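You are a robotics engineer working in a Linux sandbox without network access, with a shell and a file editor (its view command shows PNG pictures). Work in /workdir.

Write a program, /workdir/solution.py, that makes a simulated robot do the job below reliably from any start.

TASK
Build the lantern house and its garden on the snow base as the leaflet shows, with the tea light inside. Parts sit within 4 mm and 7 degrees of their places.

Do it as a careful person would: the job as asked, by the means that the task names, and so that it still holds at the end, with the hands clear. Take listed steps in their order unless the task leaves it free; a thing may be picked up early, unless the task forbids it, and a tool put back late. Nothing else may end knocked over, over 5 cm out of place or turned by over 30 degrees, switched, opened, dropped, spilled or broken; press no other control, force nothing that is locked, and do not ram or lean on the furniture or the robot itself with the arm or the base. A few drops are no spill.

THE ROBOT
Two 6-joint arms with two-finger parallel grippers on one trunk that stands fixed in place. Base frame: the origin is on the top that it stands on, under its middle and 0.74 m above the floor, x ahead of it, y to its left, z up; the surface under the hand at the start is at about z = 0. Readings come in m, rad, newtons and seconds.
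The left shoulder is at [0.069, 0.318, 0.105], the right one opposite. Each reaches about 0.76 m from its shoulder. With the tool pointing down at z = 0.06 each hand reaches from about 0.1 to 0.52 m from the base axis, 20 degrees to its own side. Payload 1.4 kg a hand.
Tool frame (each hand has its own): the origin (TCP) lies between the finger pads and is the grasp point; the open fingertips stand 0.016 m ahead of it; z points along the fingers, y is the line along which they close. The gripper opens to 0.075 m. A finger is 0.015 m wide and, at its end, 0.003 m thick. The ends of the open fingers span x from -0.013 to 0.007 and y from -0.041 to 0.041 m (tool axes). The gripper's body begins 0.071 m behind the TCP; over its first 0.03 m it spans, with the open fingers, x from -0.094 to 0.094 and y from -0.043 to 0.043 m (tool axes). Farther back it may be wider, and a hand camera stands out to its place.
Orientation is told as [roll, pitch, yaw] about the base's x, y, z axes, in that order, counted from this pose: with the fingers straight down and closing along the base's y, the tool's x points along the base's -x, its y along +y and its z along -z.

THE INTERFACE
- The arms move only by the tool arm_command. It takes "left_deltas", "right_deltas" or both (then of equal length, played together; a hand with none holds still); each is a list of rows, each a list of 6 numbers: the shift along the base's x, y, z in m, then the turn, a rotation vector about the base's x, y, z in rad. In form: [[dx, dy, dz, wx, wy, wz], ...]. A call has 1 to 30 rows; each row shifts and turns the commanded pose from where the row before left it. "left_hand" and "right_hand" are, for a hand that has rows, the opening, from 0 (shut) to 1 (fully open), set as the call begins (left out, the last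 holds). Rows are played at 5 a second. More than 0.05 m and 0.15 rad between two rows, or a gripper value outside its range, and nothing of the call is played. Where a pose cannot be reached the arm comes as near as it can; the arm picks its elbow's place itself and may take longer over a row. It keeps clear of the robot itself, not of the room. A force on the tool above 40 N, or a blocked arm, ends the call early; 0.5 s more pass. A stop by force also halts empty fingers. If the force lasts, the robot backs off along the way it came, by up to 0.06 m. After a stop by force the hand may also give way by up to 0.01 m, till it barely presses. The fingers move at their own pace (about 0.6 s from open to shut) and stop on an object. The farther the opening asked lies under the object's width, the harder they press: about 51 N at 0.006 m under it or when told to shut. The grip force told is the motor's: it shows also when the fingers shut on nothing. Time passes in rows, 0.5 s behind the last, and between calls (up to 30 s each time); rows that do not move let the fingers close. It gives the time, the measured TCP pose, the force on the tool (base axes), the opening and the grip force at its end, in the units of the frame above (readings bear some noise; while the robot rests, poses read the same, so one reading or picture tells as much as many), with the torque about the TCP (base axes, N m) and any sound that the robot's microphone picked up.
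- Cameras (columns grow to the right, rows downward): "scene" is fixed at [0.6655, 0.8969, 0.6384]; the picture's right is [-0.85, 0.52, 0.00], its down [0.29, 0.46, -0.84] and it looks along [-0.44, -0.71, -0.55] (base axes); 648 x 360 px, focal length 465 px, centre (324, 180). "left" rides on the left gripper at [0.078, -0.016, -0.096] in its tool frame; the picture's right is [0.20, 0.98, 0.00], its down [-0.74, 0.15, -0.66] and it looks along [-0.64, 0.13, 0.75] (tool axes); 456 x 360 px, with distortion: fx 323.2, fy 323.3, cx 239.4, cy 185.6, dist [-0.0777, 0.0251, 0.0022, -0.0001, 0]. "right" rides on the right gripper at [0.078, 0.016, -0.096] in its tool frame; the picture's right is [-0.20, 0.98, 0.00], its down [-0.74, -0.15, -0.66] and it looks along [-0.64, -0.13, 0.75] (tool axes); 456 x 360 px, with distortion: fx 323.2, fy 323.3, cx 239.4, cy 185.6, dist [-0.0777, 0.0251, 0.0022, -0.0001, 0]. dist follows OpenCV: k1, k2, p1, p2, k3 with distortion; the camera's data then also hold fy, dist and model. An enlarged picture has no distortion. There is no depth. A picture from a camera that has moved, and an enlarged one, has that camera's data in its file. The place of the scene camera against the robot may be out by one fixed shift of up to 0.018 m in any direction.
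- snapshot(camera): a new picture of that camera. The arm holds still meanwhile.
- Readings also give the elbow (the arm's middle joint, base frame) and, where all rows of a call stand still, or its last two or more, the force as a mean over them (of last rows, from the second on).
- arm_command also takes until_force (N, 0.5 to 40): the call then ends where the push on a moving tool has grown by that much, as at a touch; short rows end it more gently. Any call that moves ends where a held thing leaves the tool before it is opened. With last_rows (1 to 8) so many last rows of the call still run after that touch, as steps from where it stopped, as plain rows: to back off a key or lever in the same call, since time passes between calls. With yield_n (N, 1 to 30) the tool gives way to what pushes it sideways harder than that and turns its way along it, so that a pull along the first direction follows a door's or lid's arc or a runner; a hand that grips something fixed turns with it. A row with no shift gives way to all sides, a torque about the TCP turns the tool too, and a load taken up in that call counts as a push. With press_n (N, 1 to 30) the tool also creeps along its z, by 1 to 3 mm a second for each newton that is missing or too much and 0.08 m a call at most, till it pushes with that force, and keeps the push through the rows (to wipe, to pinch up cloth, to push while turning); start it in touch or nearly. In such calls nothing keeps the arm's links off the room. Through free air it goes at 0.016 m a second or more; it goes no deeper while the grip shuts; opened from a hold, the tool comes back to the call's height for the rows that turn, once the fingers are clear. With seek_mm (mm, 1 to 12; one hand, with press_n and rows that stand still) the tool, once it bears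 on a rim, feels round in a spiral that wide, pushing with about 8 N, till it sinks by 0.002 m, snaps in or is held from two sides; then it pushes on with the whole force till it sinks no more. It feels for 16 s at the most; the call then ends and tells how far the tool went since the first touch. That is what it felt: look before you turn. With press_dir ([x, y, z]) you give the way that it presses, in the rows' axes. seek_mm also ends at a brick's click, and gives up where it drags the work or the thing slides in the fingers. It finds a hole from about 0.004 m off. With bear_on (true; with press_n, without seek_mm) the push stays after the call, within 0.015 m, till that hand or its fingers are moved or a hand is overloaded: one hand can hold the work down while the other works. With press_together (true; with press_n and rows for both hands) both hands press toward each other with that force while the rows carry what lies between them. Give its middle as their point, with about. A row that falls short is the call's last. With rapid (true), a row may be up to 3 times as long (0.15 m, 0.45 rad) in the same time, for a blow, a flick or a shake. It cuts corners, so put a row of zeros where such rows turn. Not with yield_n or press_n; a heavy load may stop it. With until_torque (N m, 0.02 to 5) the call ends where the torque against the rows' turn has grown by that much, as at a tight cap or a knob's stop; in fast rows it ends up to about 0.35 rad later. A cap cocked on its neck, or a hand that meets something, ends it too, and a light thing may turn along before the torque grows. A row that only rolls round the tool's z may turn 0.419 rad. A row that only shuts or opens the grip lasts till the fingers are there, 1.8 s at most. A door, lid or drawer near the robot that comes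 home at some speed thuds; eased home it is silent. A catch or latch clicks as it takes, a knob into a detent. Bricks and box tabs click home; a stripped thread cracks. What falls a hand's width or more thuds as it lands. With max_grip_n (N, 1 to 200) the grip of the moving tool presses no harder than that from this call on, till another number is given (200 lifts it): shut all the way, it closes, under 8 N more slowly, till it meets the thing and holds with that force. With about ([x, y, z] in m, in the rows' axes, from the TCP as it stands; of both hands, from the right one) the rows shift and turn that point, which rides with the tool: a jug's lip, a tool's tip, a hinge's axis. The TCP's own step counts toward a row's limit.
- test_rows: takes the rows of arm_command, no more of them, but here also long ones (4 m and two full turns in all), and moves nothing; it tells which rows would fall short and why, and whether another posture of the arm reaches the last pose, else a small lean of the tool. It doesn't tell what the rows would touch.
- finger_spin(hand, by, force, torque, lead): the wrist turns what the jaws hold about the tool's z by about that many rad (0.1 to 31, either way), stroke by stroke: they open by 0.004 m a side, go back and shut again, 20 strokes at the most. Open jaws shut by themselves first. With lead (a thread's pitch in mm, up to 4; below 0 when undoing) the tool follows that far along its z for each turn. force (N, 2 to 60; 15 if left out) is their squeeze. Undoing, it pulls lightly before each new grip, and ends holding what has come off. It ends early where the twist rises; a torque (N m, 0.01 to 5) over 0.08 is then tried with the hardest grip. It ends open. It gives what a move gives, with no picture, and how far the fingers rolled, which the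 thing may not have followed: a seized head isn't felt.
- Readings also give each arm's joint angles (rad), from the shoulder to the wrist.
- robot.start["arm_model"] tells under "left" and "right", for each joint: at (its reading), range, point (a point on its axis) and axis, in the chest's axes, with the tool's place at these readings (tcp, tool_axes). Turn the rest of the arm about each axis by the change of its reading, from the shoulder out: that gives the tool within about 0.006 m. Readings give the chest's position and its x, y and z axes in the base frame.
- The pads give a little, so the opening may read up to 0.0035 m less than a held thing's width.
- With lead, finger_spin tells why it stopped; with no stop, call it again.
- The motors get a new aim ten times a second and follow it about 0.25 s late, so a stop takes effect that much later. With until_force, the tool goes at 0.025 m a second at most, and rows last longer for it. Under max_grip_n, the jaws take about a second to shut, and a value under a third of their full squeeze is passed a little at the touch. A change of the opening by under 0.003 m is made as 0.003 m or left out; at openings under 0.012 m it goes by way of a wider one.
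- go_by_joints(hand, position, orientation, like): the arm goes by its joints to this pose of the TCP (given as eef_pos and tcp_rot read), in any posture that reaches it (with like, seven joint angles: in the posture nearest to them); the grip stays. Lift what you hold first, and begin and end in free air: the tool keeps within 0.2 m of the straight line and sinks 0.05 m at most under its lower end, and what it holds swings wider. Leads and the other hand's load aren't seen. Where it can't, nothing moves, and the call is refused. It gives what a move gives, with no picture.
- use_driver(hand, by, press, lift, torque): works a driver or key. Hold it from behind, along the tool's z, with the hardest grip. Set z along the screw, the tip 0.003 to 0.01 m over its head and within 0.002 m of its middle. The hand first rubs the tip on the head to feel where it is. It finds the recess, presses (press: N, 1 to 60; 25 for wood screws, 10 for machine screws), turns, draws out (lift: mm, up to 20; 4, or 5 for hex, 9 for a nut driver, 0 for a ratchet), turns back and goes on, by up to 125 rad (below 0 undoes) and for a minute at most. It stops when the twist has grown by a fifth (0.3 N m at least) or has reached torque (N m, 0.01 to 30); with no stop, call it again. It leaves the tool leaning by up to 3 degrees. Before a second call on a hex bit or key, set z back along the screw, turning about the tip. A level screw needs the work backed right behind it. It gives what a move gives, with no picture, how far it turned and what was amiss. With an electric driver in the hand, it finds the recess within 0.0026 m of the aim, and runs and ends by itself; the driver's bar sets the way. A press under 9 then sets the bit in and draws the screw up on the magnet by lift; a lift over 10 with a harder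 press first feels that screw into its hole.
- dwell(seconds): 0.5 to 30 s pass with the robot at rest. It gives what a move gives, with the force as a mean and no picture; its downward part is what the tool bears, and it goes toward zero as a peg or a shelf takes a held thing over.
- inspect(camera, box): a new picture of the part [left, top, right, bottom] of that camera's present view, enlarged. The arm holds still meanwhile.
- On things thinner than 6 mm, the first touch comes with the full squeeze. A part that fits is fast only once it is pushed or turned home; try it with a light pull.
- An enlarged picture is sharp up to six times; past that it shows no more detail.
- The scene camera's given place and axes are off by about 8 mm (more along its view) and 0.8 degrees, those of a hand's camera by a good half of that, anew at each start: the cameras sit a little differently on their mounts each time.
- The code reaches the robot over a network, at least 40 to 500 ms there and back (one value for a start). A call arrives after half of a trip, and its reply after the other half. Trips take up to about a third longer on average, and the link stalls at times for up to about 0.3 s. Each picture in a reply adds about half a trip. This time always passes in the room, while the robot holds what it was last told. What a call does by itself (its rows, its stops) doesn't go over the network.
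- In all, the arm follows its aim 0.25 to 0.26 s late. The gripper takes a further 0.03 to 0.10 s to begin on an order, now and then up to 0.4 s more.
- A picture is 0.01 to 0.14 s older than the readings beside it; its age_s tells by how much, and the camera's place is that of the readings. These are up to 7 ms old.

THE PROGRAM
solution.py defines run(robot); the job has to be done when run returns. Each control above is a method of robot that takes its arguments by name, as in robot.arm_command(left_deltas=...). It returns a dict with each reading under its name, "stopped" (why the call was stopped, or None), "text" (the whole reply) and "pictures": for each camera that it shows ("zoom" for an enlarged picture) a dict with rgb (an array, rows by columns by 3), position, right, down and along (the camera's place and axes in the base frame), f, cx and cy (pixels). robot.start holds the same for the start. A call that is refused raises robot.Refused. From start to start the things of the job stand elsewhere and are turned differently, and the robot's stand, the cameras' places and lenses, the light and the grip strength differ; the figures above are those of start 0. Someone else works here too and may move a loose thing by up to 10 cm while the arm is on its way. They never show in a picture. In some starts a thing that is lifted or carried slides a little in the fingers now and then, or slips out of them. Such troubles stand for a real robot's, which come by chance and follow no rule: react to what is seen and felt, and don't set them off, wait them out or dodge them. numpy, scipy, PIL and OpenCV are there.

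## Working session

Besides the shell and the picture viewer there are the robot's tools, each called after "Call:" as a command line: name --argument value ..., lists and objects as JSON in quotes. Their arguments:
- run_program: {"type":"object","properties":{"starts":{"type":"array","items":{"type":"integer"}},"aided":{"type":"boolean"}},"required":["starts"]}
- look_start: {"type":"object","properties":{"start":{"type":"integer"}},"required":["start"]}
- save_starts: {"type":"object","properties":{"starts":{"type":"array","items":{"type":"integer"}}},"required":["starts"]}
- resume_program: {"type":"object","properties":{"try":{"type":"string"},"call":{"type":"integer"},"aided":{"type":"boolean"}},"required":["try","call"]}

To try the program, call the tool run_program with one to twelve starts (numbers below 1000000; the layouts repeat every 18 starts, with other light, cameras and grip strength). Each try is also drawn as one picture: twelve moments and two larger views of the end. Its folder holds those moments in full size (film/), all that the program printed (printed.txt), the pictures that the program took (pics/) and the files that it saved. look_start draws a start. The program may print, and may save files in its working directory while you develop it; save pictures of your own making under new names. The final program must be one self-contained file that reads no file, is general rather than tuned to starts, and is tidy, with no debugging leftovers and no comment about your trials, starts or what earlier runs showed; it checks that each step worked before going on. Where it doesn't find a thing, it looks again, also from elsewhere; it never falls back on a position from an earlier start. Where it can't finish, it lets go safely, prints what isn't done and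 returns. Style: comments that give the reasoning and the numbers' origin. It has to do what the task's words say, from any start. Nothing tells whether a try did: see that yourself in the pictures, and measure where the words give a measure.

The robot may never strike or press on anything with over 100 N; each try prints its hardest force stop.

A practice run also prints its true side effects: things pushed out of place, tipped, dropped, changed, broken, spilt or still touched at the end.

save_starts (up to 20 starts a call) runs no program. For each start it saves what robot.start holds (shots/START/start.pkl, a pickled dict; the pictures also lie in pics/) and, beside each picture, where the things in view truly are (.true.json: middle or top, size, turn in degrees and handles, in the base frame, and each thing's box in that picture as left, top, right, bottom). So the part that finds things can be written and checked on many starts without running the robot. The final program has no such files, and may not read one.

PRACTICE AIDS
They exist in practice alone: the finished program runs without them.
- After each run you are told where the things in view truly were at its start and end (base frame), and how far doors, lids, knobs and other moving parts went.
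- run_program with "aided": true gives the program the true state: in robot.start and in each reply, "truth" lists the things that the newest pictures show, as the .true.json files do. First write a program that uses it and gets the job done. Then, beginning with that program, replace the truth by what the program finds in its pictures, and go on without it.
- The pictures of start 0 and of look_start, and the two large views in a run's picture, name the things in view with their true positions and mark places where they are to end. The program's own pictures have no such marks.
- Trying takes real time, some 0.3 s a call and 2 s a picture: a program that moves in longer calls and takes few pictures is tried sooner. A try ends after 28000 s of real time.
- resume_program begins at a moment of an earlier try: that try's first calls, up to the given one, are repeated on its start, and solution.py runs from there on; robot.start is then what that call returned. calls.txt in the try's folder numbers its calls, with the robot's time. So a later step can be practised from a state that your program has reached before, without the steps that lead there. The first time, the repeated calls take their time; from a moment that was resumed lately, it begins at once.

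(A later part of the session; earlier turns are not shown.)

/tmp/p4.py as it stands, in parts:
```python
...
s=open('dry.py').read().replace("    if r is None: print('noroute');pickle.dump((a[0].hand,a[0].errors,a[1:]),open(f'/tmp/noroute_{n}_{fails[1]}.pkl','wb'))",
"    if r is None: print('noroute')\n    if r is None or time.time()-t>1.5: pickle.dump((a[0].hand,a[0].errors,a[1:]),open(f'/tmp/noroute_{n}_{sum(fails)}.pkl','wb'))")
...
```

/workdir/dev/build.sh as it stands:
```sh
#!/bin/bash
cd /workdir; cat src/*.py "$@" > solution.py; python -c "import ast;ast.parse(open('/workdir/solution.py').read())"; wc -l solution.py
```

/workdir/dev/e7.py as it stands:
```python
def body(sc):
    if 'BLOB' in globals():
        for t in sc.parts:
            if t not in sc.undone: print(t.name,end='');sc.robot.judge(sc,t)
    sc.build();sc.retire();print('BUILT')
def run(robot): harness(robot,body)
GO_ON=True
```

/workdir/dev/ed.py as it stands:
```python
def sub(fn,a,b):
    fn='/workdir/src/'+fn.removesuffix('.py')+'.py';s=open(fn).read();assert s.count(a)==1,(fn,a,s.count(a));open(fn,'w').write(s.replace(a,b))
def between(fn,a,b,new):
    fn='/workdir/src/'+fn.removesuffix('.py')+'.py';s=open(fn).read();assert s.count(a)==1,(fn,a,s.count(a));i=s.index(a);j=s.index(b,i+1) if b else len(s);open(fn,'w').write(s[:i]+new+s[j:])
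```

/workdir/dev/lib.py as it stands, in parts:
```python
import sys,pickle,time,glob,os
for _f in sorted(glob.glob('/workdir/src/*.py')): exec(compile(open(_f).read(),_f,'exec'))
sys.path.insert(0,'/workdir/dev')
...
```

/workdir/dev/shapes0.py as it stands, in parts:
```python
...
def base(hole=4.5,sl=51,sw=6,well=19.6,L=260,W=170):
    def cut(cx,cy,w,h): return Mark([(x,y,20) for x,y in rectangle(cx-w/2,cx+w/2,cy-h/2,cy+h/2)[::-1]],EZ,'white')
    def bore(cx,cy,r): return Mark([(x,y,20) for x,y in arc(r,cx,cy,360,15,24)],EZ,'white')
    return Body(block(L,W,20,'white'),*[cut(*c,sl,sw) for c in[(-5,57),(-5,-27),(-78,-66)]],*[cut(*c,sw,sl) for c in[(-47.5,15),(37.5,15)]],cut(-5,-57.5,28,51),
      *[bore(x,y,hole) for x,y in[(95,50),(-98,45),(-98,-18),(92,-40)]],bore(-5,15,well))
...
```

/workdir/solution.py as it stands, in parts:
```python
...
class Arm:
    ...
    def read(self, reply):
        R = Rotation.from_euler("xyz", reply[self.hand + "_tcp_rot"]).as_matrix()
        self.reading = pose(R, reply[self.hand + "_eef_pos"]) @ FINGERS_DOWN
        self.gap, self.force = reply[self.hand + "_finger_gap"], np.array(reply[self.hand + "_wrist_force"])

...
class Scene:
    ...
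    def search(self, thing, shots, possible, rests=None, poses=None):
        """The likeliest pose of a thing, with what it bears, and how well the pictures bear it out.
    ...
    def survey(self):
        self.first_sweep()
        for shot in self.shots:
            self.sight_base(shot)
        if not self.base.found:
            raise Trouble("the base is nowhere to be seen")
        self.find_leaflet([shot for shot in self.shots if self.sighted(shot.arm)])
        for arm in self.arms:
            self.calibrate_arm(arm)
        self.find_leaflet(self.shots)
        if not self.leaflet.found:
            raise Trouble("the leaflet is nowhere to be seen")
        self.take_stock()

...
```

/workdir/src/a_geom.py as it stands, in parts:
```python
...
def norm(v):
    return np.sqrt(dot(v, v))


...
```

```bash
cd /workdir; grep -n "print(\|mark(\|judge\|compare\|\.fits\|wide\b\|s0\|s1\b" src/*.py | cut -c1-170; cat src/a_geom.py src/b_kin.py
```

```text
src/d_kit.py:232:    # The gripper is just as wide as the way past the star, so the fence goes in leaning away by half its slot's play.
src/f_arm.py:136:            print("  resync", (step_between(self.command, self.reading) / UNITS).round(1))
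src/g_plan.py:79:    Away from both ends they keep a wide gap and stay high; where that finds no way, a smaller `share` of both will do."""
src/h_scene.py:108:        if not len(q): print("  nowatch", arm.hand)
src/h_scene.py:109:        else: k = prices.argmin();print("  watch", len(q), shown[k, :30].mean().round(2), shown[k, 30:].mean().round(2), norm(lines[k]).round(2), (unit
src/h_scene.py:229:        s0 = score
src/h_scene.py:231:        s1 = score
src/h_scene.py:235:        print("find", thing.name, round(s0, 2), round(s1, 2), round(score, 2), T is not None and (place_of(T).round(3), round(tilt_of(T) / DEG)))
src/h_scene.py:309:                best, wide = fit, best is not None
src/h_scene.py:310:            if best.support > good or best.expected < enough:  # in a sliver, a wide look takes a shadow's edge for the thing's
src/h_scene.py:314:        print("   track", shot.arm.hand[0], thing.name, "WIDE" * wide, round(fit.support, 2), fit.count, (d[:3] / MM).round(1), (d[3:] / DEG).round(1))
src/h_scene.py:315:        shot.fits = getattr(shot, "fits", []) + [(t.name, inv(shot.pose) @ fit.pose @ T, fit.support) for t, T in {thing: np.eye(4), **self.borne(thing
src/i_grasp.py:140:            print("  meet", len(T), (free > TRAVEL_GAP).sum(), place_of(forward(giver.arm.hand, giving)).round(2), joint_room(np.array([giving, taking]
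src/i_grasp.py:142:    print("  meet", len(T), (free > TRAVEL_GAP).sum())
src/j_job.py:107:            print("   fused", (spread @ weight @ apart / UNITS).round(1), ((apart - spread @ weight @ apart) / UNITS).round(1), round(np.sqrt(apart @ wei
src/j_job.py:110:        job.robot.compare(self)
src/j_job.py:173:        print("   dab", (aim / MM).round(1), (self.foot() / MM).round(1), self.arm.force)
src/j_job.py:204:            print("     on", (self.foot() / MM).round(1), self.arm.force)
src/j_job.py:226:                print("   home", sunk, ((self.foot() - self.bottom) / MM).round(1), self.arm.force)
src/j_job.py:230:                print("     back", (drift / MM).round(1))
src/j_job.py:243:        print("   sits", good, (self.thing.miss(self.seat) / UNITS).round(1))
src/j_job.py:315:            print("  plan", arm.hand, round(prices[k], 1), k[0] // len(LEANS), round(LEANS[k[0] % len(LEANS)] / DEG), "RELAY" * (thing.target is not thin
src/j_job.py:329:                print("  plan", taker.hand, round(prices[k], 1), k[0] // len(LEANS), round(LEANS[k[0] % len(LEANS)] / DEG), "PASS", min(ways, key=lambda 
src/j_job.py:364:            print("   face", best, round(yaw_of(thing.pose) / DEG), scores[0].round(1))
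src/j_job.py:394:            print("  grip", (off * np.repeat([1 / MM, 1 / DEG], 3)).round(1), "gap", round(arm.gap / MM, 1), width / MM)
src/j_job.py:459:        mark(self, "over " + thing.name)
src/j_job.py:490:                print(f"{trouble}; trying again")
src/j_job.py:519:            print("  regain", (step_in(tool, thing.pose, T) / UNITS).round())
src/j_job.py:536:        print("   examined", thing.name, len(weights), (thing.miss(thing.home) / UNITS).round(1))
src/j_job.py:550:                print(trouble)
src/j_job.py:576:                mark(self, thing.name)
src/j_job.py:581:                self.robot.judge(self, thing)
src/j_job.py:583:            mark(self, "end")
src/j_job.py:597:                    print(trouble)
src/j_job.py:604:        print("The lantern house and its garden are built.")
src/j_job.py:606:        print(f"Stopped, as {trouble}. Not done: {', '.join(thing.name for thing in job.undone)}.")
import copy
import re

import cv2
import numpy as np
from scipy.linalg import block_diag
from scipy.optimize import least_squares
from scipy.sparse.csgraph import dijkstra
from scipy.spatial.distance import cdist
from scipy.spatial.transform import Rotation

MM = 0.001
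DEG = np.pi / 180
EX, EY, EZ = np.eye(3)
LEVEL = np.array([1, 1, 0])
RANDOM = np.random.default_rng(0)


# ---------------------------------------------------------------- geometry

def rot(vector):
    return Rotation.from_rotvec(np.reshape(vector, (-1, 3))).as_matrix().reshape(np.shape(vector) + (3,))


def rotvec(matrix):
    return Rotation.from_matrix(matrix.reshape(-1, 3, 3)).as_rotvec().reshape(matrix.shape[:-1])


def pose(R=None, p=None):
    """4 x 4 pose(s) from rotation(s) and place(s)."""
    R = np.eye(3) if R is None else np.asarray(R, float)
    p = np.zeros(3) if p is None else np.asarray(p, float)
    T = np.zeros(np.broadcast_shapes(R.shape[:-2], p.shape[:-1]) + (4, 4))
    T[..., :3, :3], T[..., :3, 3], T[..., 3, 3] = R, p, 1
    return T


def turn(axis, angle):
    """Pose(s) turned about coordinate axis 0, 1 or 2."""
    c, s = np.cos(angle), np.sin(angle)
    T = np.zeros(np.shape(angle) + (4, 4))
    i, j = (axis + 1) % 3, (axis + 2) % 3
    T[..., axis, axis] = T[..., 3, 3] = 1
    T[..., i, i], T[..., i, j], T[..., j, i], T[..., j, j] = c, -s, s, c
    return T


def shift(x=0.0, y=0.0, z=0.0):
    return pose(p=np.stack(np.broadcast_arrays(x, y, z), -1))


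def standing(x, y, z=0.0, yaw=0.0):
    return shift(x, y, z) @ turn(2, yaw)


def inv(T):
    Rt = np.swapaxes(T[..., :3, :3], -1, -2)
    return pose(Rt, -(Rt @ T[..., :3, 3:])[..., 0])


def apply(T, points):
    """Points (n x 3) carried by one pose, or by each of a stack of poses."""
    return points @ np.swapaxes(T[..., :3, :3], -1, -2) + T[..., None, :3, 3]


def place_of(T):
    return T[..., :3, 3]


def yaw_of(T):
    return np.arctan2(T[..., 1, 0], T[..., 0, 0])


def tilt_of(T):
    return np.arccos(np.clip(T[..., 2, 2], -1, 1))


def dot(a, b):
    return np.einsum("...i,...i", a, b)


def norm(v):
    return np.sqrt(dot(v, v))


def unit(v):
    return v / np.maximum(norm(v), 1e-12)[..., None]


def wrap(angle):
    return (angle + np.pi) % (2 * np.pi) - np.pi


def step_between(A, B):
    """Shift and turn (base axes) that lead from pose A to pose B: a row of arm_command."""
    return np.concatenate([place_of(B) - place_of(A), rotvec(B[..., :3, :3] @ np.swapaxes(A[..., :3, :3], -1, -2))], -1)


def alike(A, B, length, angle):
    return (norm(step_between(A, B).reshape(2, 3)) < [length, angle]).all()


def stepped(T, step):
    step = np.asarray(step, float)
    return pose(rot(step[..., 3:]) @ T[..., :3, :3], place_of(T) + step[..., :3])


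def moved(T, step, frame):
    """The pose after a step along and about the axes of another frame."""
    return frame @ stepped(np.eye(4), step) @ inv(frame) @ T


def step_in(frame, A, B):
    """The step along and about the frame's axes that moves pose A to B."""
    return step_between(np.eye(4), inv(frame) @ B @ inv(A) @ frame)


def spread_in(frame, spread, own_frame):
    """A covariance of steps along and about the axes of its own frame, told in another."""
    T = inv(frame) @ own_frame
    R = T[:3, :3]
    change = np.block([[R, np.cross(place_of(T), R.T).T], [0 * R, R]])
    return change @ spread @ change.T


def spread_about(axis, along, across):
    """A covariance with one standard deviation along the axis and another across it."""
    return across ** 2 * np.eye(3) + (along ** 2 - across ** 2) * np.outer(unit(axis), unit(axis))


def line(A, B, length, angle):
    """Poses from just after A up to B, at most `length` and `angle` apart."""
    step = step_between(A, B)
    n = int(max(1, np.ceil(max(norm(step[:3]) / length, norm(step[3:]) / angle) - 1e-6)))
    return stepped(A, np.arange(1, n + 1)[:, None] / n * step)


def combinations(*axes):
    """Every combination of the given values, one flat array for each axis."""
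    return [a.ravel() for a in np.meshgrid(*axes, indexing="ij")]


# ---------------------------------------------------------------- the arms
# Link lengths and joint ranges are those of robot.start["arm_model"], brought to the upright posture.

HANDS = ("left", "right")
SIDE = {"left": 1, "right": -1}
UPPER_ARM, FOREARM, WRIST_DROP = 0.264, (0.245, 0.06), 0.074
SHOULDER_OFFSET = 0.02
WRIST_TO_TCP = np.array([-0.044, 0.0, -0.1663])
JOINT_LOW = np.array([-2.583, -1.536, 0.035, -1.536, 0.035, -2.059])
JOINT_HIGH = np.array([3.019, 2.059, 3.054, 1.536, 3.107, 2.059])
FINGERS_DOWN = pose(np.diag([-1.0, 1.0, -1.0]))
FULL_GAP = 0.075


def arm_foot(hand):
    return np.array([0.06, 0.3 * SIDE[hand], 0.105])


def link_frames(hand, q):
    """Frames of upper arm, forearm, wrist link and tool for joint angles q (... x 6)."""
    s = -SIDE[hand]                                      # the left arm counts three joints the other way
    upper = pose(p=arm_foot(hand)) @ turn(2, s * q[..., 0]) @ shift(x=SHOULDER_OFFSET) @ turn(1, q[..., 1])
    fore = upper @ shift(z=UPPER_ARM) @ turn(1, q[..., 2] - np.pi / 2)
    wrist = fore @ shift(FOREARM[0], 0, FOREARM[1]) @ turn(1, q[..., 3] - np.pi / 2) @ shift(z=-WRIST_DROP)
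    tool = (wrist @ turn(0, -s * (q[..., 4] - np.pi / 2)) @ turn(2, -s * q[..., 5])
            @ pose(p=WRIST_TO_TCP) @ FINGERS_DOWN)
    return upper, fore, wrist, tool


def forward(hand, q):
    return link_frames(hand, q)[-1]


def inverse(hand, T):
    """Joint angles for tool pose(s) T, and how far (rad) they stay from the ends of their ranges."""
    s = -SIDE[hand]
    R = (T @ FINGERS_DOWN)[..., :3, :3]
    w = place_of(T) - R @ WRIST_TO_TCP - arm_foot(hand)
    swing = np.arctan2(w[..., 1], w[..., 0])
    M = turn(2, -swing)[..., :3, :3] @ R
    pitch = np.arctan2(M[..., 0, 2], M[..., 2, 2])
    side = -np.arcsin(np.clip(M[..., 1, 2], -1, 1))
    roll = np.arctan2(M[..., 1, 0], M[..., 1, 1])
    x = np.hypot(w[..., 0], w[..., 1]) - SHOULDER_OFFSET + WRIST_DROP * np.sin(pitch)
    z = w[..., 2] + WRIST_DROP * np.cos(pitch)
    fore = np.hypot(*FOREARM)
    cos_bend = (x * x + z * z - UPPER_ARM ** 2 - fore ** 2) / (2 * UPPER_ARM * fore)
    bend = np.arccos(np.clip(cos_bend, -1, 1))
    q2 = np.arctan2(x, z) - np.arctan2(fore * np.sin(bend), UPPER_ARM + fore * np.cos(bend))
    q3 = bend + np.arctan2(FOREARM[1], FOREARM[0])
    q = np.stack([s * swing, q2, q3, wrap(pitch - q2 - q3 + np.pi), np.pi / 2 - s * side, -s * roll], -1)
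    return q, np.where(np.abs(cos_bend) < 1, joint_room(q), -1.0)


def hand_reach(q):
    """How far out from the shoulder the elbow lies, and from the elbow the wrist's last joint."""
    pitch = q[..., 1] + q[..., 2]
    fore = FOREARM[0] * np.sin(pitch) - FOREARM[1] * np.cos(pitch) + WRIST_DROP * np.sin(pitch + q[..., 3])
    return UPPER_ARM * np.sin(q[..., 1]), fore


def joint_room(q):
    """Distance (rad) from the joints' ends. Singular postures count as ends: a nearly straight elbow, a wrist bent
    far aside and a wrist over the foot."""
    room = np.minimum(q - JOINT_LOW, JOINT_HIGH - q).min(-1)
    return np.min([room, q[..., 2] - 0.5, 1.1 - np.abs(q[..., 4] - np.pi / 2), 10 * (sum(hand_reach(q)) - 0.02)], 0)
```

```bash
cd /workdir/dev; python - <<'E'
from ed import *
import re,glob
sub('h_scene','''                best, wide = fit, best is not None
''','''                wide = best is not None  #D
                best = fit
''')
sub('j_job','''        if not self.base.found:
            self.survey()
''','''        if self.base.found: self.survey = lambda: None  #D
        self.survey()
''')
keep=('trying again','print(trouble)','are built','Stopped, as')
for f in sorted(glob.glob('/workdir/src/*.py')):
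    out=[]
    for l in open(f).read().split('\n'):
        dbg=(re.search(r'print\(|\bmark\(self|robot\.judge|robot\.compare|shot\.fits|^\s+s[01] = score|^\s+fit = best$|^\s+d = step_between',l) and not any(k in l for k in keep) and not l.endswith('#D'))
        out.append(l+'  #D' if dbg else l)
    open(f,'w').write('\n'.join(out))
E
cat > /workdir/src/0_head.py <<'E'
"""Builds the lantern house and its garden on the snow base.

The kit's shapes are known, its places are not. So the program
1. looks the table over with the hand cameras, and learns from views of the base how far each arm is off its readings;
2. finds each part by fitting its shape's outline into the pictures;
3. takes the parts in the leaflet's order, each with the hold that suits both the place where it stands and its seat;
4. brings each over its seat, while its own camera and the other arm's watch, and dabs it down lightly till it sinks in;
5. looks at each part once it is let go, and at all of them in the end, and does again what is out of place.
A part that has been moved or has slipped is sought anew; one that has fallen over changes hands to be stood up.

Poses are 4 x 4 matrices in the base frame, lengths are in m and angles in rad, unless something else is said.
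"""
E
cat > /workdir/dev/final.sh <<'E'
#!/bin/bash
cd /workdir; cat src/*.py | grep -v '#D$' > solution.py; python -c "import ast;ast.parse(open('/workdir/solution.py').read())"; wc -l solution.py
E
chmod +x final.sh; ./final.sh; cd ..; grep -n "print(" solution.py; python -m pyflakes solution.py 2>&1 | head; grep -n "copy\.\|re\.search" solution.py | head -4; grep -c '#D$' src/*.py | tr '\n' ' '; dev/build.sh dev/common.py dev/e7.py
```

```text
2507 solution.py
2396:                print(f"{trouble}; trying again")
2454:                print(trouble)
2497:                    print(trouble)
2504:        print("The lantern house and its garden are built.")
2506:        print(f"Stopped, as {trouble}. Not done: {', '.join(thing.name for thing in job.undone)}.")
python3.13: No module named pyflakes
376:        pieces = [copy.copy(p) for p in self.pieces]
1159:            short = re.search(r"out of reach.*\(row (\d+): ([^;)]*)", reply["text"])
src/0_head.py:0 src/a_geom.py:0 src/b_kin.py:0 src/c_solid.py:0 src/d_kit.py:0 src/d_tool.py:0 src/e_vision.py:0 src/f_arm.py:1 src/g_plan.py:0 src/h_scene.py:10 src/i_grasp.py:2 src/j_job.py:18 2640 solution.py
```

Call:
run_program --starts '[146,164,144,150,153,155]' --aided true

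```text
start 146: the program ran to its end; ended at 1664 s after 548 calls; force stops 0; side effects: none; picture: runs/053_start146/film.png
truly, at the start (base frame, m): snow base middle [0.316, 0.303, 0.01], turned -41.0 degrees; battery tea light middle [0.136, 0.25, 0.019], turned 159.0 degrees; red door gable middle [0.508, 0.407, 0.066], turned -124.0 degrees; white back gable middle [0.553, 0.377, 0.066], turned -124.0 degrees; side wall middle [0.416, 0.469, 0.043], turned -124.0 degrees; side wall middle [0.462, 0.438, 0.043], turned -124.0 degrees; picket fence middle [0.371, 0.499, 0.029], turned -124.0 degrees; grey roof middle [0.431, 0.12, 0.04], turned -135.0 degrees; orange chimney middle [0.174, 0.202, 0.021], turned 3.0 degrees; tall fir tree middle [0.287, 0.078, 0.055], turned -62.0 degrees; small fir tree middle [-0.039, 0.102, 0.038], turned -55.0 degrees; wooden snowman middle [0.22, 0.16, 0.038], turned 156.0 degrees; star post middle [0.198, -0.031, 0.063], turned -134.0 degrees; black top hat middle [0.083, -0.051, 0.009], turned -85.0 degrees; garden block middle [0.223, -0.006, 0.008], turned -134.0 degrees; lantern house leaflet middle [0.55, -0.005, 0.133], turned -136.0 degrees
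truly, at the end (base frame, m): snow base middle [0.316, 0.303, 0.01], turned -41.0 degrees; red door gable middle [0.294, 0.286, 0.07], turned 139.0 degrees; white back gable middle [0.349, 0.35, 0.07], turned 139.0 degrees; side wall middle [0.354, 0.29, 0.047], turned -131.0 degrees; picket fence middle [0.214, 0.305, 0.033], turned 139.0 degrees; grey roof middle [0.322, 0.318, 0.113], turned -41.0 degrees; orange chimney middle [0.322, 0.318, 0.162], turned 77.0 degrees; tall fir tree middle [0.271, 0.401, 0.065], turned 0.0 degrees; small fir tree middle [0.421, 0.279, 0.048], turned 155.0 degrees; wooden snowman middle [0.359, 0.213, 0.048], turned -41.0 degrees; star post middle [0.23, 0.354, 0.067], turned -41.0 degrees; black top hat middle [0.359, 0.212, 0.086], turned -83.0 degrees
BUILT
cpu 304 calls 548 pics 190 MB 415

start 164: the program ran to its end; ended at 1421 s after 519 calls; force stops 0; side effects: none; picture: runs/053_start164/film.png
truly, at the start (base frame, m): snow base middle [0.316, 0.303, 0.01], turned -41.0 degrees; battery tea light middle [0.136, 0.25, 0.019], turned 159.0 degrees; red door gable middle [0.508, 0.407, 0.066], turned -124.0 degrees; white back gable middle [0.553, 0.377, 0.066], turned -124.0 degrees; side wall middle [0.416, 0.469, 0.043], turned -124.0 degrees; side wall middle [0.462, 0.438, 0.043], turned -124.0 degrees; picket fence middle [0.371, 0.499, 0.029], turned -124.0 degrees; grey roof middle [0.431, 0.12, 0.04], turned -135.0 degrees; orange chimney middle [0.174, 0.202, 0.021], turned 3.0 degrees; tall fir tree middle [0.287, 0.078, 0.055], turned -62.0 degrees; small fir tree middle [-0.039, 0.102, 0.038], turned -55.0 degrees; wooden snowman middle [0.22, 0.16, 0.038], turned 156.0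 degrees; star post middle [0.198, -0.031, 0.063], turned -134.0 degrees; black top hat middle [0.083, -0.051, 0.009], turned -85.0 degrees; garden block middle [0.223, -0.006, 0.008], turned -134.0 degrees; lantern house leaflet middle [0.55, -0.005, 0.133], turned -136.0 degrees
truly, at the end (base frame, m): snow base middle [0.316, 0.303, 0.01], turned -41.0 degrees; red door gable middle [0.294, 0.286, 0.07], turned 139.0 degrees; white back gable middle [0.349, 0.35, 0.07], turned 139.0 degrees; side wall middle [0.354, 0.29, 0.047], turned -131.0 degrees; picket fence middle [0.214, 0.304, 0.033], turned 139.0 degrees; grey roof middle [0.322, 0.318, 0.113], turned -41.0 degrees; orange chimney middle [0.322, 0.318, 0.162], turned 111.0 degrees; tall fir tree middle [0.271, 0.401, 0.065], turned -5.0 degrees; small fir tree middle [0.42, 0.279, 0.048], turned 155.0 degrees; wooden snowman middle [0.359, 0.213, 0.048], turned -41.0 degrees; star post middle [0.23, 0.354, 0.067], turned -40.0 degrees; black top hat middle [0.359, 0.213, 0.086], turned -19.0 degrees
BUILT
cpu 318 calls 519 pics 193 MB 414

start 144: the program ran to its end; ended at 1547 s after 610 calls; force stops 0; side effects: none; picture: runs/053_start144/film.png
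truly, at the start (base frame, m): snow base middle [0.28, 0.32, 0.01], turned 131.0 degrees; battery tea light middle [0.142, 0.146, 0.019], turned 175.0 degrees; red door gable middle [0.491, 0.376, 0.066], turned -129.0 degrees; white back gable middle [0.533, 0.341, 0.066], turned -129.0 degrees; side wall middle [0.406, 0.445, 0.043], turned -129.0 degrees; side wall middle [0.448, 0.411, 0.043], turned -129.0 degrees; picket fence middle [0.363, 0.48, 0.029], turned -129.0 degrees; grey roof middle [0.467, 0.18, 0.04], turned -132.0 degrees; orange chimney middle [0.033, 0.16, 0.021], turned -120.0 degrees; tall fir tree middle [0.245, -0.149, 0.055], turned 54.0 degrees; small fir tree middle [0.059, 0.104, 0.038], turned 54.0 degrees; wooden snowman middle [0.299, 0.042, 0.038], turned 123.0 degrees; star post middle [0.196, -0.056, 0.063], turned -133.0 degrees; black top hat middle [0.259, 0.14, 0.009], turned -68.0 degrees; garden block middle [0.22, -0.03, 0.008], turned -133.0 degrees; lantern house leaflet middle [0.556, -0.004, 0.133], turned -135.0 degrees
truly, at the end (base frame, m): snow base middle [0.28, 0.32, 0.01], turned 131.0 degrees; red door gable middle [0.304, 0.334, 0.07], turned 131.0 degrees; white back gable middle [0.24, 0.279, 0.07], turned 131.0 degrees; side wall middle [0.244, 0.339, 0.047], turned -139.0 degrees; picket fence middle [0.381, 0.303, 0.033], turned 131.0 degrees; grey roof middle [0.272, 0.306, 0.113], turned -49.0 degrees; orange chimney middle [0.272, 0.306, 0.162], turned 150.0 degrees; tall fir tree middle [0.31, 0.216, 0.065], turned 83.0 degrees; small fir tree middle [0.18, 0.359, 0.048], turned -169.0 degrees; wooden snowman middle [0.25, 0.416, 0.048], turned 131.0 degrees; star post middle [0.355, 0.256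, 0.067], turned 131.0 degrees; black top hat middle [0.251, 0.416, 0.086], turned -93.0 degrees
BUILT
cpu 318 calls 610 pics 217 MB 558

start 150: the program ran to its end; ended at 1275 s after 507 calls; force stops 0; side effects: none; picture: runs/053_start150/film.png
truly, at the start (base frame, m): snow base middle [0.279, 0.117, 0.01], turned -91.0 degrees; battery tea light middle [0.138, 0.247, 0.019], turned -178.0 degrees; red door gable middle [0.342, 0.396, 0.066], turned -91.0 degrees; white back gable middle [0.397, 0.394, 0.066], turned -91.0 degrees; side wall middle [0.233, 0.398, 0.043], turned -91.0 degrees; side wall middle [0.288, 0.397, 0.043], turned -91.0 degrees; picket fence middle [0.178, 0.399, 0.029], turned -91.0 degrees; grey roof middle [0.451, 0.242, 0.04], turned -81.0 degrees; orange chimney middle [0.089, 0.026, 0.021], turned 20.0 degrees; tall fir tree middle [0.42, 0.123, 0.055], turned -143.0 degrees; small fir tree middle [0.52, -0.101, 0.038], turned 85.0 degrees; wooden snowman middle [0.587, -0.114, 0.038], turned -43.0 degrees; star post middle [0.405, -0.13, 0.063], turned -90.0 degrees; black top hat middle [0.284, -0.221, 0.009], turned -53.0 degrees; garden block middle [0.405, -0.095, 0.008], turned -90.0 degrees; wall block middle [0.293, 0.397, 0.008], turned -91.0 degrees
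truly, at the end (base frame, m): snow base middle [0.279, 0.117, 0.01], turned -91.0 degrees; red door gable middle [0.252, 0.122, 0.07], turned 89.0 degrees; side wall middle [0.293, 0.079, 0.047], turned 179.0 degrees; picket fence middle [0.214, 0.196, 0.033], turned -91.0 degrees; grey roof middle [0.293, 0.122, 0.113], turned -91.0 degrees; orange chimney middle [0.293, 0.122, 0.162], turned 134.0 degrees; tall fir tree middle [0.326, 0.214, 0.065], turned -127.0 degrees; small fir tree middle [0.327, 0.021, 0.048], turned 140.0 degrees; wooden snowman middle [0.237, 0.026, 0.048], turned -91.0 degrees; star post middle [0.26, 0.216, 0.067], turned -91.0 degrees; black top hat middle [0.237, 0.025, 0.086], turned -63.0 degrees
BUILT
cpu 302 calls 507 pics 186 MB 399

start 153: the program ran to its end; ended at 1448 s after 568 calls; force stops 0; side effects: none; picture: runs/053_start153/film.png
truly, at the start (base frame, m): snow base middle [0.29, -0.037, 0.01], turned -86.0 degrees; battery tea light middle [0.284, -0.376, 0.019], turned -140.0 degrees; red door gable middle [0.376, 0.267, 0.066], turned -68.0 degrees; white back gable middle [0.433, 0.29, 0.066], turned -68.0 degrees; side wall middle [0.281, 0.228, 0.043], turned -68.0 degrees; side wall middle [0.331, 0.249, 0.043], turned -68.0 degrees; grey roof middle [0.468, 0.036, 0.04], turned -86.0 degrees; orange chimney middle [0.151, -0.056, 0.021], turned 29.0 degrees; tall fir tree middle [0.367, -0.378, 0.055], turned -175.0 degrees; small fir tree middle [0.442, -0.383, 0.038], turned -50.0 degrees; wooden snowman middle [0.144, -0.18, 0.038], turned 111.0 degrees; star post middle [0.408, -0.277, 0.063], turned -94.0 degrees; black top hat middle [0.213, -0.345, 0.009], turned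 -56.0 degrees; garden block middle [0.405, -0.245, 0.008], turned -90.0 degrees; wall block middle [0.336, 0.251, 0.008], turned -68.0 degrees; lantern house leaflet middle [0.646, -0.022, 0.133], turned -89.0 degrees
truly, at the end (base frame, m): snow base middle [0.29, -0.037, 0.01], turned -86.0 degrees; red door gable middle [0.262, -0.034, 0.07], turned -86.0 degrees; white back gable middle [0.346, -0.029, 0.07], turned -87.0 degrees; side wall middle [0.301, 0.011, 0.047], turned 4.0 degrees; picket fence middle [0.219, 0.037, 0.033], turned -86.0 degrees; grey roof middle [0.303, -0.031, 0.113], turned -87.0 degrees; orange chimney middle [0.303, -0.031, 0.162], turned 26.0 degrees; tall fir tree middle [0.328, 0.064, 0.065], turned 92.0 degrees; wooden snowman middle [0.255, -0.131, 0.048], turned -87.0 degrees; star post middle [0.266, 0.057, 0.067], turned -87.0 degrees; black top hat middle [0.255, -0.131, 0.086], turned -77.0 degrees
BUILT
cpu 347 calls 568 pics 201 MB 430

start 155: the program ran to its end; ended at 1400 s after 548 calls; force stops 0; side effects: none; picture: runs/053_start155/film.png
truly, at the start (base frame, m): snow base middle [0.3, 0.341, 0.01], turned -38.0 degrees; battery tea light middle [0.093, 0.176, 0.019], turned -163.0 degrees; red door gable middle [0.578, 0.353, 0.066], turned -143.0 degrees; white back gable middle [0.611, 0.309, 0.066], turned -143.0 degrees; side wall middle [0.512, 0.441, 0.043], turned -143.0 degrees; side wall middle [0.545, 0.397, 0.043], turned -143.0 degrees; picket fence middle [0.479, 0.485, 0.029], turned -143.0 degrees; grey roof middle [0.362, 0.097, 0.04], turned -48.0 degrees; orange chimney middle [0.0, 0.18, 0.021], turned -46.0 degrees; tall fir tree middle [0.137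, -0.114, 0.055], turned -33.0 degrees; small fir tree middle [0.215, 0.206, 0.038], turned -73.0 degrees; wooden snowman middle [0.183, -0.154, 0.016], turned -168.0 degrees; star post middle [0.192, -0.013, 0.063], turned -137.0 degrees; black top hat middle [0.095, -0.009, 0.009], turned -9.0 degrees; garden block middle [0.218, 0.011, 0.008], turned -137.0 degrees; lantern house leaflet middle [0.556, -0.004, 0.133], turned -135.0 degrees
truly, at the end (base frame, m): snow base middle [0.3, 0.341, 0.01], turned -38.0 degrees; red door gable middle [0.279, 0.323, 0.07], turned 142.0 degrees; white back gable middle [0.332, 0.389, 0.07], turned 142.0 degrees; side wall middle [0.272, 0.382, 0.047], turned -128.0 degrees; side wall middle [0.339, 0.329, 0.047], turned -129.0 degrees; picket fence middle [0.198, 0.338, 0.033], turned 142.0 degrees; grey roof middle [0.306, 0.356, 0.113], turned -38.0 degrees; orange chimney middle [0.306, 0.356, 0.162], turned 161.0 degrees; tall fir tree middle [0.251, 0.437, 0.065], turned -77.0 degrees; small fir tree middle [0.406, 0.321, 0.048], turned -126.0 degrees; wooden snowman middle [0.347, 0.253, 0.048], turned -38.0 degrees; star post middle [0.212, 0.388, 0.067], turned -39.0 degrees; black top hat middle [0.347, 0.253, 0.086], turned 88.0 degrees
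BUILT
cpu 300 calls 548 pics 197 MB 472
```

```bash
cd /workdir; python dev/sum.py 053 | cut -c1-150 | grep -v "examined roof\|^ roof\|survey:\|cpu "; grep -h TRUE runs/053_*/log.txt | awk '{print}' | python -c "
import sys,re,numpy as np
R=[]
for l in sys.stdin:
    m=re.search(r'\[(.*?)\] foot (\S+) tilt (\S+)',l);R.append((np.linalg.norm([float(x) for x in m[1].split()]),float(m[3])))
R=np.array(R);print(len(R),np.sort(R[:,0])[-6:],np.sort(R[:,1])[-6:])"
```

```text
== 053_start144
 chimney 244 171 384    right 11.2 0 -60 | grips 1 dabs 2 wide 1 | [0. 0. 1.] foot 0.141 tilt 0 yaw -71
         ! 251 None ["left hand out of reach, approached as far as the arm can: row 3 (row 3: the a
         the left arm stopped: a pose was out of reach; trying again
         ! 260 None ["left hand out of reach, approached as far as the arm can: row 3 (row 3: the a
         the left arm stopped: a pose was out of reach; trying again
         ! 271 None ["left hand out of reach, approached as far as the arm can: row 1 (row 1: the a
         ! 272 None ["left hand out of reach, approached as far as the arm can: row 1 (row 1: the a
         the left arm stopped: a pose was out of reach; trying again
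         nowatch left
 star 398 245 384       left 3.9 0 0 | grips 1 dabs 1 wide 0 | [0. 3. 1.] foot 0.01 tilt 3 yaw 0
 hat 499 273 384        left 4.2 0 -15 | grips 1 dabs 14 wide 2 | [-0. -1.  0.] foot 0.076 tilt 2 yaw 136
 end 594 309 497        [] | grips 0 dabs 0 wide 2 |
         examined star 2 [-0.2  2.1 -1.4 -1.7  0.5 -0.1]
         examined fence 2 [-0.1  1.2 -0.2 -0.9  0.1 -0.1]
         BUILT
== 053_start146
 chimney 261 188 384    left 1.4 0 -25 | grips 1 dabs 1 wide 1 | [-0. -0. -0.] foot 0.141 tilt 0 yaw 28
 fence 447 263 384      left 4.3 0 -25 | grips 2 dabs 2 wide 0 | [-0.  2.  0.] foot 0.011 tilt 0 yaw -180
 end 541 298 415        [] | grips 0 dabs 0 wide 1 |
         BUILT
== 053_start150
 chimney 251 188 386    left 1.4 0 -30 | grips 1 dabs 1 wide 0 | [-0. -0. -0.] foot 0.141 tilt 0 yaw 135
 fence 430 259 386      left 1.7 0 35 | grips 1 dabs 5 wide 0 | [0. 1. 0.] foot 0.011 tilt 0 yaw 0
 end 496 296 386        [] | grips 0 dabs 0 wide 0 |
         examined star 2 [-0.6 -3.3 -0.1  1.3 -1.2  0.1]
         BUILT
== 053_start153
 red gable 146 143 379  left 2.1 1 -10 | grips 1 dabs 1 wide 0 | [ 0. -1. -0.] foot 0.011 tilt 0 yaw 0
         WATCH 156 red gable (array([0.376, 0.267, 0.066]), 8) -> [0.378 0.268 0.067] 4 -67.0
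 chimney 248 191 379    right 1.6 0 -30 | grips 1 dabs 1 wide 1 | [ 1. -0. -1.] foot 0.141 tilt 0 yaw 22
 star 354 239 379       right 5.4 0 -15 | grips 1 dabs 1 wide 0 | [3. 1. 1.] foot 0.009 tilt 3 yaw -1
 hat 459 278 382        right 4.1 0 -15 | grips 6 dabs 1 wide 1 | [-0. -2.  1.] foot 0.076 tilt 2 yaw 9
         the fingers missed the hat; trying again
         the fingers missed the hat; trying again
         the fingers missed the hat; trying again
         WATCH 501 hat (array([ 0.213, -0.345,  0.009]), 0) -> [ 0.212 -0.342  0.009] 0 -56.0
         the fingers missed the hat; trying again
         the fingers missed the hat; trying again
         WATCH 520 hat (array([ 0.212, -0.342,  0.009]), 0) -> [ 0.243 -0.413  0.009] 0 -48.0
         the hat is not where it was; trying again
 end 555 340 404        [] | grips 0 dabs 0 wide 0 |
         examined star 2 [ 2.7  0.7 -0.4 -0.6  2.1 -0.2]
         BUILT
== 053_start155
 chimney 251 169 392    left 2.0 0 -20 | grips 1 dabs 2 wide 2 | [-0.  1. -0.] foot 0.141 tilt 0 yaw 109
 tall tree 292 193 392  left 1.2 0 15 | grips 1 dabs 2 wide 0 | [0. 0. 0.] foot 0.01 tilt 0 yaw -39
         WATCH 303 tall tree (array([ 0.137, -0.114,  0.055]), 0) -> [ 0.138 -0.108  0.055] 5 -32.0
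 small tree 330 211 392 left 1.0 0 0 | grips 1 dabs 2 wide 0 | [ 1. -1.  1.] foot 0.01 tilt 0 yaw -88
         resync [ 2.9 -0.6  6.5  0.7 -0.4 -0.4]
 snowman 396 237 392    left 4.2 1 20 PASS True | grips 2 dabs 6 wide 2 | [0. 0. 0.] foot 0.01 tilt 0 yaw 0
         resync [-2.2  1.  -6.8 -0.2  0.8  0.1]
 end 541 294 472        [] | grips 0 dabs 0 wide 1 |
         BUILT
== 053_start164
 chimney 242 189 364    left 1.4 0 -25 | grips 1 dabs 1 wide 0 | [-1.  0.  0.] foot 0.141 tilt 0 yaw 62
 small tree 308 224 364 left 1.2 0 0 | grips 1 dabs 1 wide 1 | [-1.  0.  1.] foot 0.01 tilt 0 yaw -165
         WATCH 318 small tree (array([-0.039,  0.102,  0.038]), 0) -> [-0.036  0.106  0.038] 6 -54.
 fence 423 273 408      left 3.2 0 -25 | grips 2 dabs 3 wide 0 | [0. 1. 0.] foot 0.011 tilt 0 yaw -180
 end 513 312 414        [] | grips 0 dabs 0 wide 0 |
         BUILT
78 [2.23606798 2.23606798 2.23606798 2.44948974 3.16227766 3.31662479] [2. 2. 2. 3. 3. 3.]
```

```bash
cd /workdir; awk '/mark hat/,/mark over hat/' runs/053_start153/log.txt | cut -c1-150; awk '/mark hat/,/mark end/' runs/053_start144/log.txt | grep -v "track . base" | cut -c1-130 | head -90
```

```text
# mark hat 459 278 382
  plan right 8.6 2 180 RELAY
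   track r hat  0.48 38 [ 0.3  2.4 -0.4] [ 0.  -0.1  0. ]
  plan right 8.6 2 180 RELAY
   track r hat  0.41 30 [-0.4  2.9 -0.4] [ 0. -0. -0.]
  grip [ 0.4  0.   0.1  0.1 -0.1 -0. ] gap 17.6 27.0
the fingers missed the hat; trying again
  plan right 8.6 2 180 RELAY
   track r hat  0.51 41 [ 1.7 -0.2  0.2] [0. 0. 0.]
  plan right 8.6 2 180 RELAY
   track r hat  0.45 33 [-1.3  0.9 -0.3] [-0. -0. -0.]
  grip [ 0.4 -0.3  0.3  0.3  0.3 -0.2] gap 17.6 27.0
the fingers missed the hat; trying again
  plan right 8.6 2 180 RELAY
   track r hat  0.53 43 [ 1.3 -1.   0.2] [-0. -0.  0.]
  plan right 8.6 2 180 RELAY
   track r hat  0.48 35 [-1.4  1.1 -0.3] [-0. -0.  0.]
  grip [ 0.2  0.2 -0.4 -0.   0.  -0.1] gap 17.6 27.0
the fingers missed the hat; trying again
  plan right 8.6 2 180 RELAY
   track r hat WIDE 0.7 43 [-0.7 -2.3 -0.3] [ 2.7 -6.  -4.2]
  plan right 8.6 2 -170 RELAY
   track r hat  0.49 28 [-0.9  0.8 -0.1] [ 0. -0. -0.]
  WATCH 501 hat (array([ 0.213, -0.345,  0.009]), 0) -> [ 0.212 -0.342  0.009] 0 -56.0
  grip [ 0.2  0.7  0.3  0.1  0.2 -0.3] gap 17.7 27.0
the fingers missed the hat; trying again
  plan right 8.6 2 -170 RELAY
   track r hat  0.51 32 [ 1.6  3.  -0.3] [-0.  -0.  -0.1]
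  plan right 8.6 2 -170 RELAY
   track r hat  0.49 28 [-2.4 -0.6 -0.4] [ 0. -0. -0.]
  grip [ 0.  -0.2  0.5  0.1 -0.2 -0.1] gap 17.3 27.0
the fingers missed the hat; trying again
  plan right 8.6 2 -170 RELAY
   track r hat  0.47 37 [2.5 0.6 0.3] [0.1 0.  0.2]
  plan right 8.6 2 -170 RELAY
  WATCH 520 hat (array([ 0.212, -0.342,  0.009]), 0) -> [ 0.243 -0.413  0.009] 0 -48.0
   track r hat  0.0 0 [ 0.1 -0.   0. ] [-0. -0. -0.]
the hat is not where it was; trying again
   track r hat  0.0 0 [-0.   0.4  0. ] [ 0. -0.  0.]
find hat 0.48 0.41 0.51 (array([ 0.263, -0.419,  0.003]), 0)
  plan right 4.1 0 -15 
   track r hat  0.88 75 [ 1.5  0.6 -1.3] [-0.1 -0.1  0. ]
  plan right 4.1 0 -15 
   track r hat  0.82 70 [-2.5 -0.1 -1.6] [-0. -0.  0.]
  grip [-0.5  1.1  0.4 -0.  -0.1 -0. ] gap 17.2 19.0
   track r base  0.95 109 [ 0.7  2.2 -1. ] [ 0.2  0.1 -0.1]
  watch 200 1.0 0.79 0.31 [-0.33  0.89 -0.3 ] 0.2
   track r base  0.78 243 [-0.  -0.  -0.2] [ 0.1 -0.  -0. ]
   track l base  0.78 111 [-3.3 -2.2  3. ] [-0.3  0.3 -0.1]
   track r snowman  0.7 115 [ 0.3  0.1 -0.4] [-0.1 -0.1 -0.1]
   track l snowman  0.82 107 [-0.4 -0.1  0.4] [0.  0.2 0. ]
   track l hat  0.83 50 [ 1.2 -1.4 -1.9] [2.2 0.6 0. ]
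   track r hat  0.72 31 [-0.5  0.1  0.7] [-0.2  0.1  0. ]
   fused [ 0.2  0.1 -0.5  0.7 -0.1  0.4] [ 0.5 -2.1 -0.9  1.4  0.5 -0.4] 0.9
   = foot [ 2.5 -1.4 19.7] true-est [-0. -1.  1.] tilt 0 0.7
# mark over hat 541 335 404
# mark hat 499 273 384
  plan left 4.2 0 -15 
   track l hat  0.84 71 [ 0.2 -0.4  0.1] [-0.3  0.1  0.1]
  plan left 4.2 0 -15 
   track l hat  0.84 71 [-1.5  1.1  0.3] [-0.1 -0.  -0. ]
  grip [ 0.1  0.   1.2  0.1 -0.  -0.1] gap 17.4 19.0
  watch 200 1.0 0.79 0.33 [ 0.48 -0.71 -0.52] 0.77
   track l snowman  0.84 136 [ 0.   0.  -0.1] [-0.1  0.1  0. ]
   track r snowman  0.78 98 [0.  0.2 0. ] [ 0.  -0.1  0. ]
   track r hat  0.68 46 [ 1.4  1.  -0.2] [-2.3 -0.1  0. ]
   track l hat  0.77 30 [-1.2  0.   0.1] [ 0.  -0.1 -0. ]
   fused [ 0.3  0.2 -0.3 -0.7 -0.4 -0.4] [ 0.1  0.3 -0.1 -1.6  0.3  0.4] 0.8
   = foot [-1.8 -1.1 19.1] true-est [-0.  0.  0.] tilt 1 1.4
# mark over hat 514 281 401
   track l snowman  0.89 117 [ 0.   0.  -0.1] [ 0.  0. -0.]
   track r snowman  0.76 88 [ 0.1  0.2 -0.1] [-0.1 -0.1  0. ]
   track r hat  0.77 49 [ 0.2  0.8 -0.5] [-1.1  0.7  0. ]
   track l hat  0.72 28 [ 0.2 -0.1 -0.3] [ 0. -0.  0.]
   fused [ 0.2  0.2 -0.3 -0.5  0.5 -0.1] [ 0.2  0.8 -0.4 -0.6  0.2  0.1] 0.4
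   = foot [0.3 0.7 4.4] true-est [-1. -0. -0.] tilt 1 0.7
   dab [-0.   0.   0.1] [ 0. -2.  0.] [0.1 0.4 3.6]
   track l snowman  0.88 115 [-0.  -0.   0.1] [-0. -0. -0.]
   track r snowman  0.76 87 [ 0. -0. -0.] [ 0. -0.  0.]
   track r hat  0.77 48 [ 0.1  0.7 -0.4] [-1.6 -0.1  0. ]
   track l hat  0.82 32 [ 0.3 -0.1 -0.3] [ 0.  -0.3  0. ]
   fused [ 0.1  0.1 -0.3 -0.6 -0.  -0.3] [ 0.1  0.8 -0.4 -1.2  0.3  0.3] 0.6
   = foot [ 1.3 -0.1  3.4] true-est [ 0.  0. -0.] tilt 1 0.4
   dab [ 0.   0.1 -0.2] [-0.8 -0.6 -0.2] [0.1 1.4 2.8]
   track l snowman  0.89 113 [-0.1  0.  -0. ] [-0.   0.1 -0. ]
   track r snowman  0.75 86 [ 0.   0.1 -0. ] [-0. -0.  0.]
   track r hat  0.73 46 [ 0.2  0.5 -0.6] [-1.5  0.4  0. ]
   track l hat  0.77 30 [ 0.2 -0.1 -0.2] [-0.  -0.2  0. ]
   fused [ 0.3  0.2 -0.5 -0.7  0.3 -0.2] [ 0.   0.4 -0.3 -1.   0.3  0.2] 0.6
   = foot [0.  0.8 3.6] true-est [-1. -0.  1.] tilt 1 0.5
   dab [ 0.6 -0.1 -0.1] [ 0.2 -1.4 -0.2] [1.  0.1 3.9]
   track l snowman  0.88 115 [-0.  -0.   0.1] [ 0. -0. -0.]
   track r snowman  0.75 86 [ 0.1 -0.  -0. ] [ 0. -0.  0.]
   track r hat  0.7 44 [ 0.   0.7 -0.4] [-1.2  0.6  0. ]
   track l hat  0.79 30 [ 0.4 -0.1 -0.2] [-0.1 -1.   0. ]
   fused [-0.   0.  -0.2 -0.8  1.  -0.1] [ 0.1  0.7 -0.4 -0.9  0.4  0.1] 0.7
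   = foot [1.4 0.1 4.1] true-est [ 0. -0.  0.] tilt 2 0.1
   dab [ 0.8 -0.2 -0.2] [ 0.7 -1.2 -0. ] [ 0.  -0.3  3.4]
   track l snowman  0.88 117 [-0.  0. -0.] [-0.   0.1 -0. ]
   track r snowman  0.75 86 [ 0.1 -0.   0. ] [ 0.  -0.1  0. ]
   track r hat  0.71 45 [ 0.2  0.7 -0.5] [-1.3  0.2 -0. ]
   track l hat  0.79 30 [ 0.2 -0.1 -0.3] [-0.  -0.1  0. ]
   fused [ 0.2  0.2 -0.3 -0.5  0.1 -0.2] [ 0.1  0.7 -0.4 -0.9  0.2  0.2] 0.5
   = foot [1.7 0.  4.1] true-est [-0. -0.  0.] tilt 2 0.4
   dab [-0.1  1.2  0.1] [0.4 0.7 0.2] [ 0.4 -0.2  3.4]
   track l snowman  0.91 115 [ 0. -0. -0.] [-0. -0. -0.]
   track r snowman  0.76 87 [ 0.  -0.1  0.1] [ 0.  -0.1  0. ]
   track r hat  0.73 47 [ 0.1  0.7 -0.5] [-1.1  0.5  0. ]
   track l hat  0.82 31 [ 0.3 -0.1 -0.1] [-0.1 -1.2  0. ]
   fused [-0.1  0.  -0.2 -0.8  1.1 -0.1] [ 0.1  0.7 -0.4 -0.9  0.4  0.1] 0.7
   = foot [0.8 1.8 3.8] true-est [-0.  0.  0.] tilt 2 0.1
   dab [-0.8  1.7  0.1] [-0.4  0.6 -0.1] [ 0.8 -0.4  4.1]
   track l snowman  0.9 114 [-0.   0.  -0.1] [ 0.   0.1 -0. ]
   track r snowman  0.78 89 [ 0.1 -0.   0. ] [-0.1 -0.1  0. ]
   track r hat  0.72 47 [ 0.1  0.5 -0.5] [-0.8  0.4  0. ]
   track l hat  0.79 30 [ 0.2 -0.1 -0.1] [-0.1 -0.8  0. ]
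   fused [ 0.1  0.1 -0.3 -0.6  0.8 -0.1] [ 0.   0.4 -0.3 -0.6  0.3  0.1] 0.6
   = foot [0.2 2.  3.9] true-est [-1.  0.  0.] tilt 2 0.2
   dab [-1.   1.5  0.1] [-1.3  0.3 -0.2] [ 0.3 -0.1  4. ]
   track l snowman  0.9 114 [-0. -0. -0.] [-0.   0.1 -0. ]
   track r snowman  0.75 85 [0.1 0.  0. ] [-0.  -0.1  0. ]
   track r hat  0.69 45 [-0.1 -0.  -0.1] [-1.   0.3  0. ]
   track l hat  0.77 30 [ 0.3 -0.1 -0.1] [-0.1 -1.1  0. ]
   fused [-0.   0.  -0.2 -0.7  0.9 -0.1] [-0.1 -0.1 -0.1 -0.8  0.3  0.1] 0.6
   = foot [0.  1.7 4.1] true-est [-1.  0.  0.] tilt 2 0.1
   dab [-0.4  2.2  0.1] [0.  1.3 0.2] [0.8 0.3 2.9]
   track l snowman  0.91 114 [-0.  0.  0.] [ 0.  0. -0.]
   track r snowman  0.72 81 [ 0.1 -0.2  0.1] [ 0.  -0.2  0. ]
   track r hat  0.74 48 [-0.   0.1 -0.3] [-1.   0.5  0. ]
   track l hat  0.74 29 [ 0.3 -0.  -0. ] [-0.1 -1.2  0. ]
   fused [-0.   0.  -0.2 -0.8  1.1 -0. ] [-0.1  0.  -0.1 -0.8  0.4  0.1] 0.7
   = foot [-0.3  2.7  3.4] true-est [ 0.  0. -0.] tilt 2 0.1
   dab [ 2.  -0.8 -0. ] [ 1.8 -1.5 -0.1] [-0.1 -0.9  3.3]
   track l snowman  0.89 118 [-0.  0.  0.] [ 0.1  0.  -0. ]
   track r snowman  0.77 89 [ 0.1 -0.1  0. ] [-0.  -0.1  0. ]
   track r hat WIDE 0.64 38 [ 0.4  2.3 -0.7] [-7.   1.4 -0.3]
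   track l hat  0.74 29 [ 0.4 -0.1 -0.3] [-0.1 -0.5  0. ]
   fused [-0.1 -0.   0.  -2.9  0.7 -1.4] [ 0.6  2.4 -1.  -4.4  1.1  1.2] 2.1
   = foot [ 3.  -0.7  4.3] true-est [-1.  0. -0.] tilt 2 1.9
   dab [-1.6  1.7  0.2] [-1.2  0.4  0.2] [0.2 0.3 3.6]
   track l snowman  0.91 116 [-0. -0. -0.] [-0.1  0.   0. ]
   track r snowman  0.76 86 [ 0.1 -0.1  0.1] [ 0.1 -0.1  0. ]
   track r hat  0.73 45 [ 0.  -0.2 -0.3] [0.3 0.7 0. ]
   track l hat  0.72 29 [ 0.4 -0.2 -0. ] [ 0.  -1.1  0. ]
   fused [ 0.1  0.1 -0.3 -0.4  1.5  0.3] [-0.1 -0.1 -0.   0.2  0.2 -0.2] 0.7
   = foot [-1.   1.9  3.8] true-est [-0. -1.  0.] tilt 4 0.7
```

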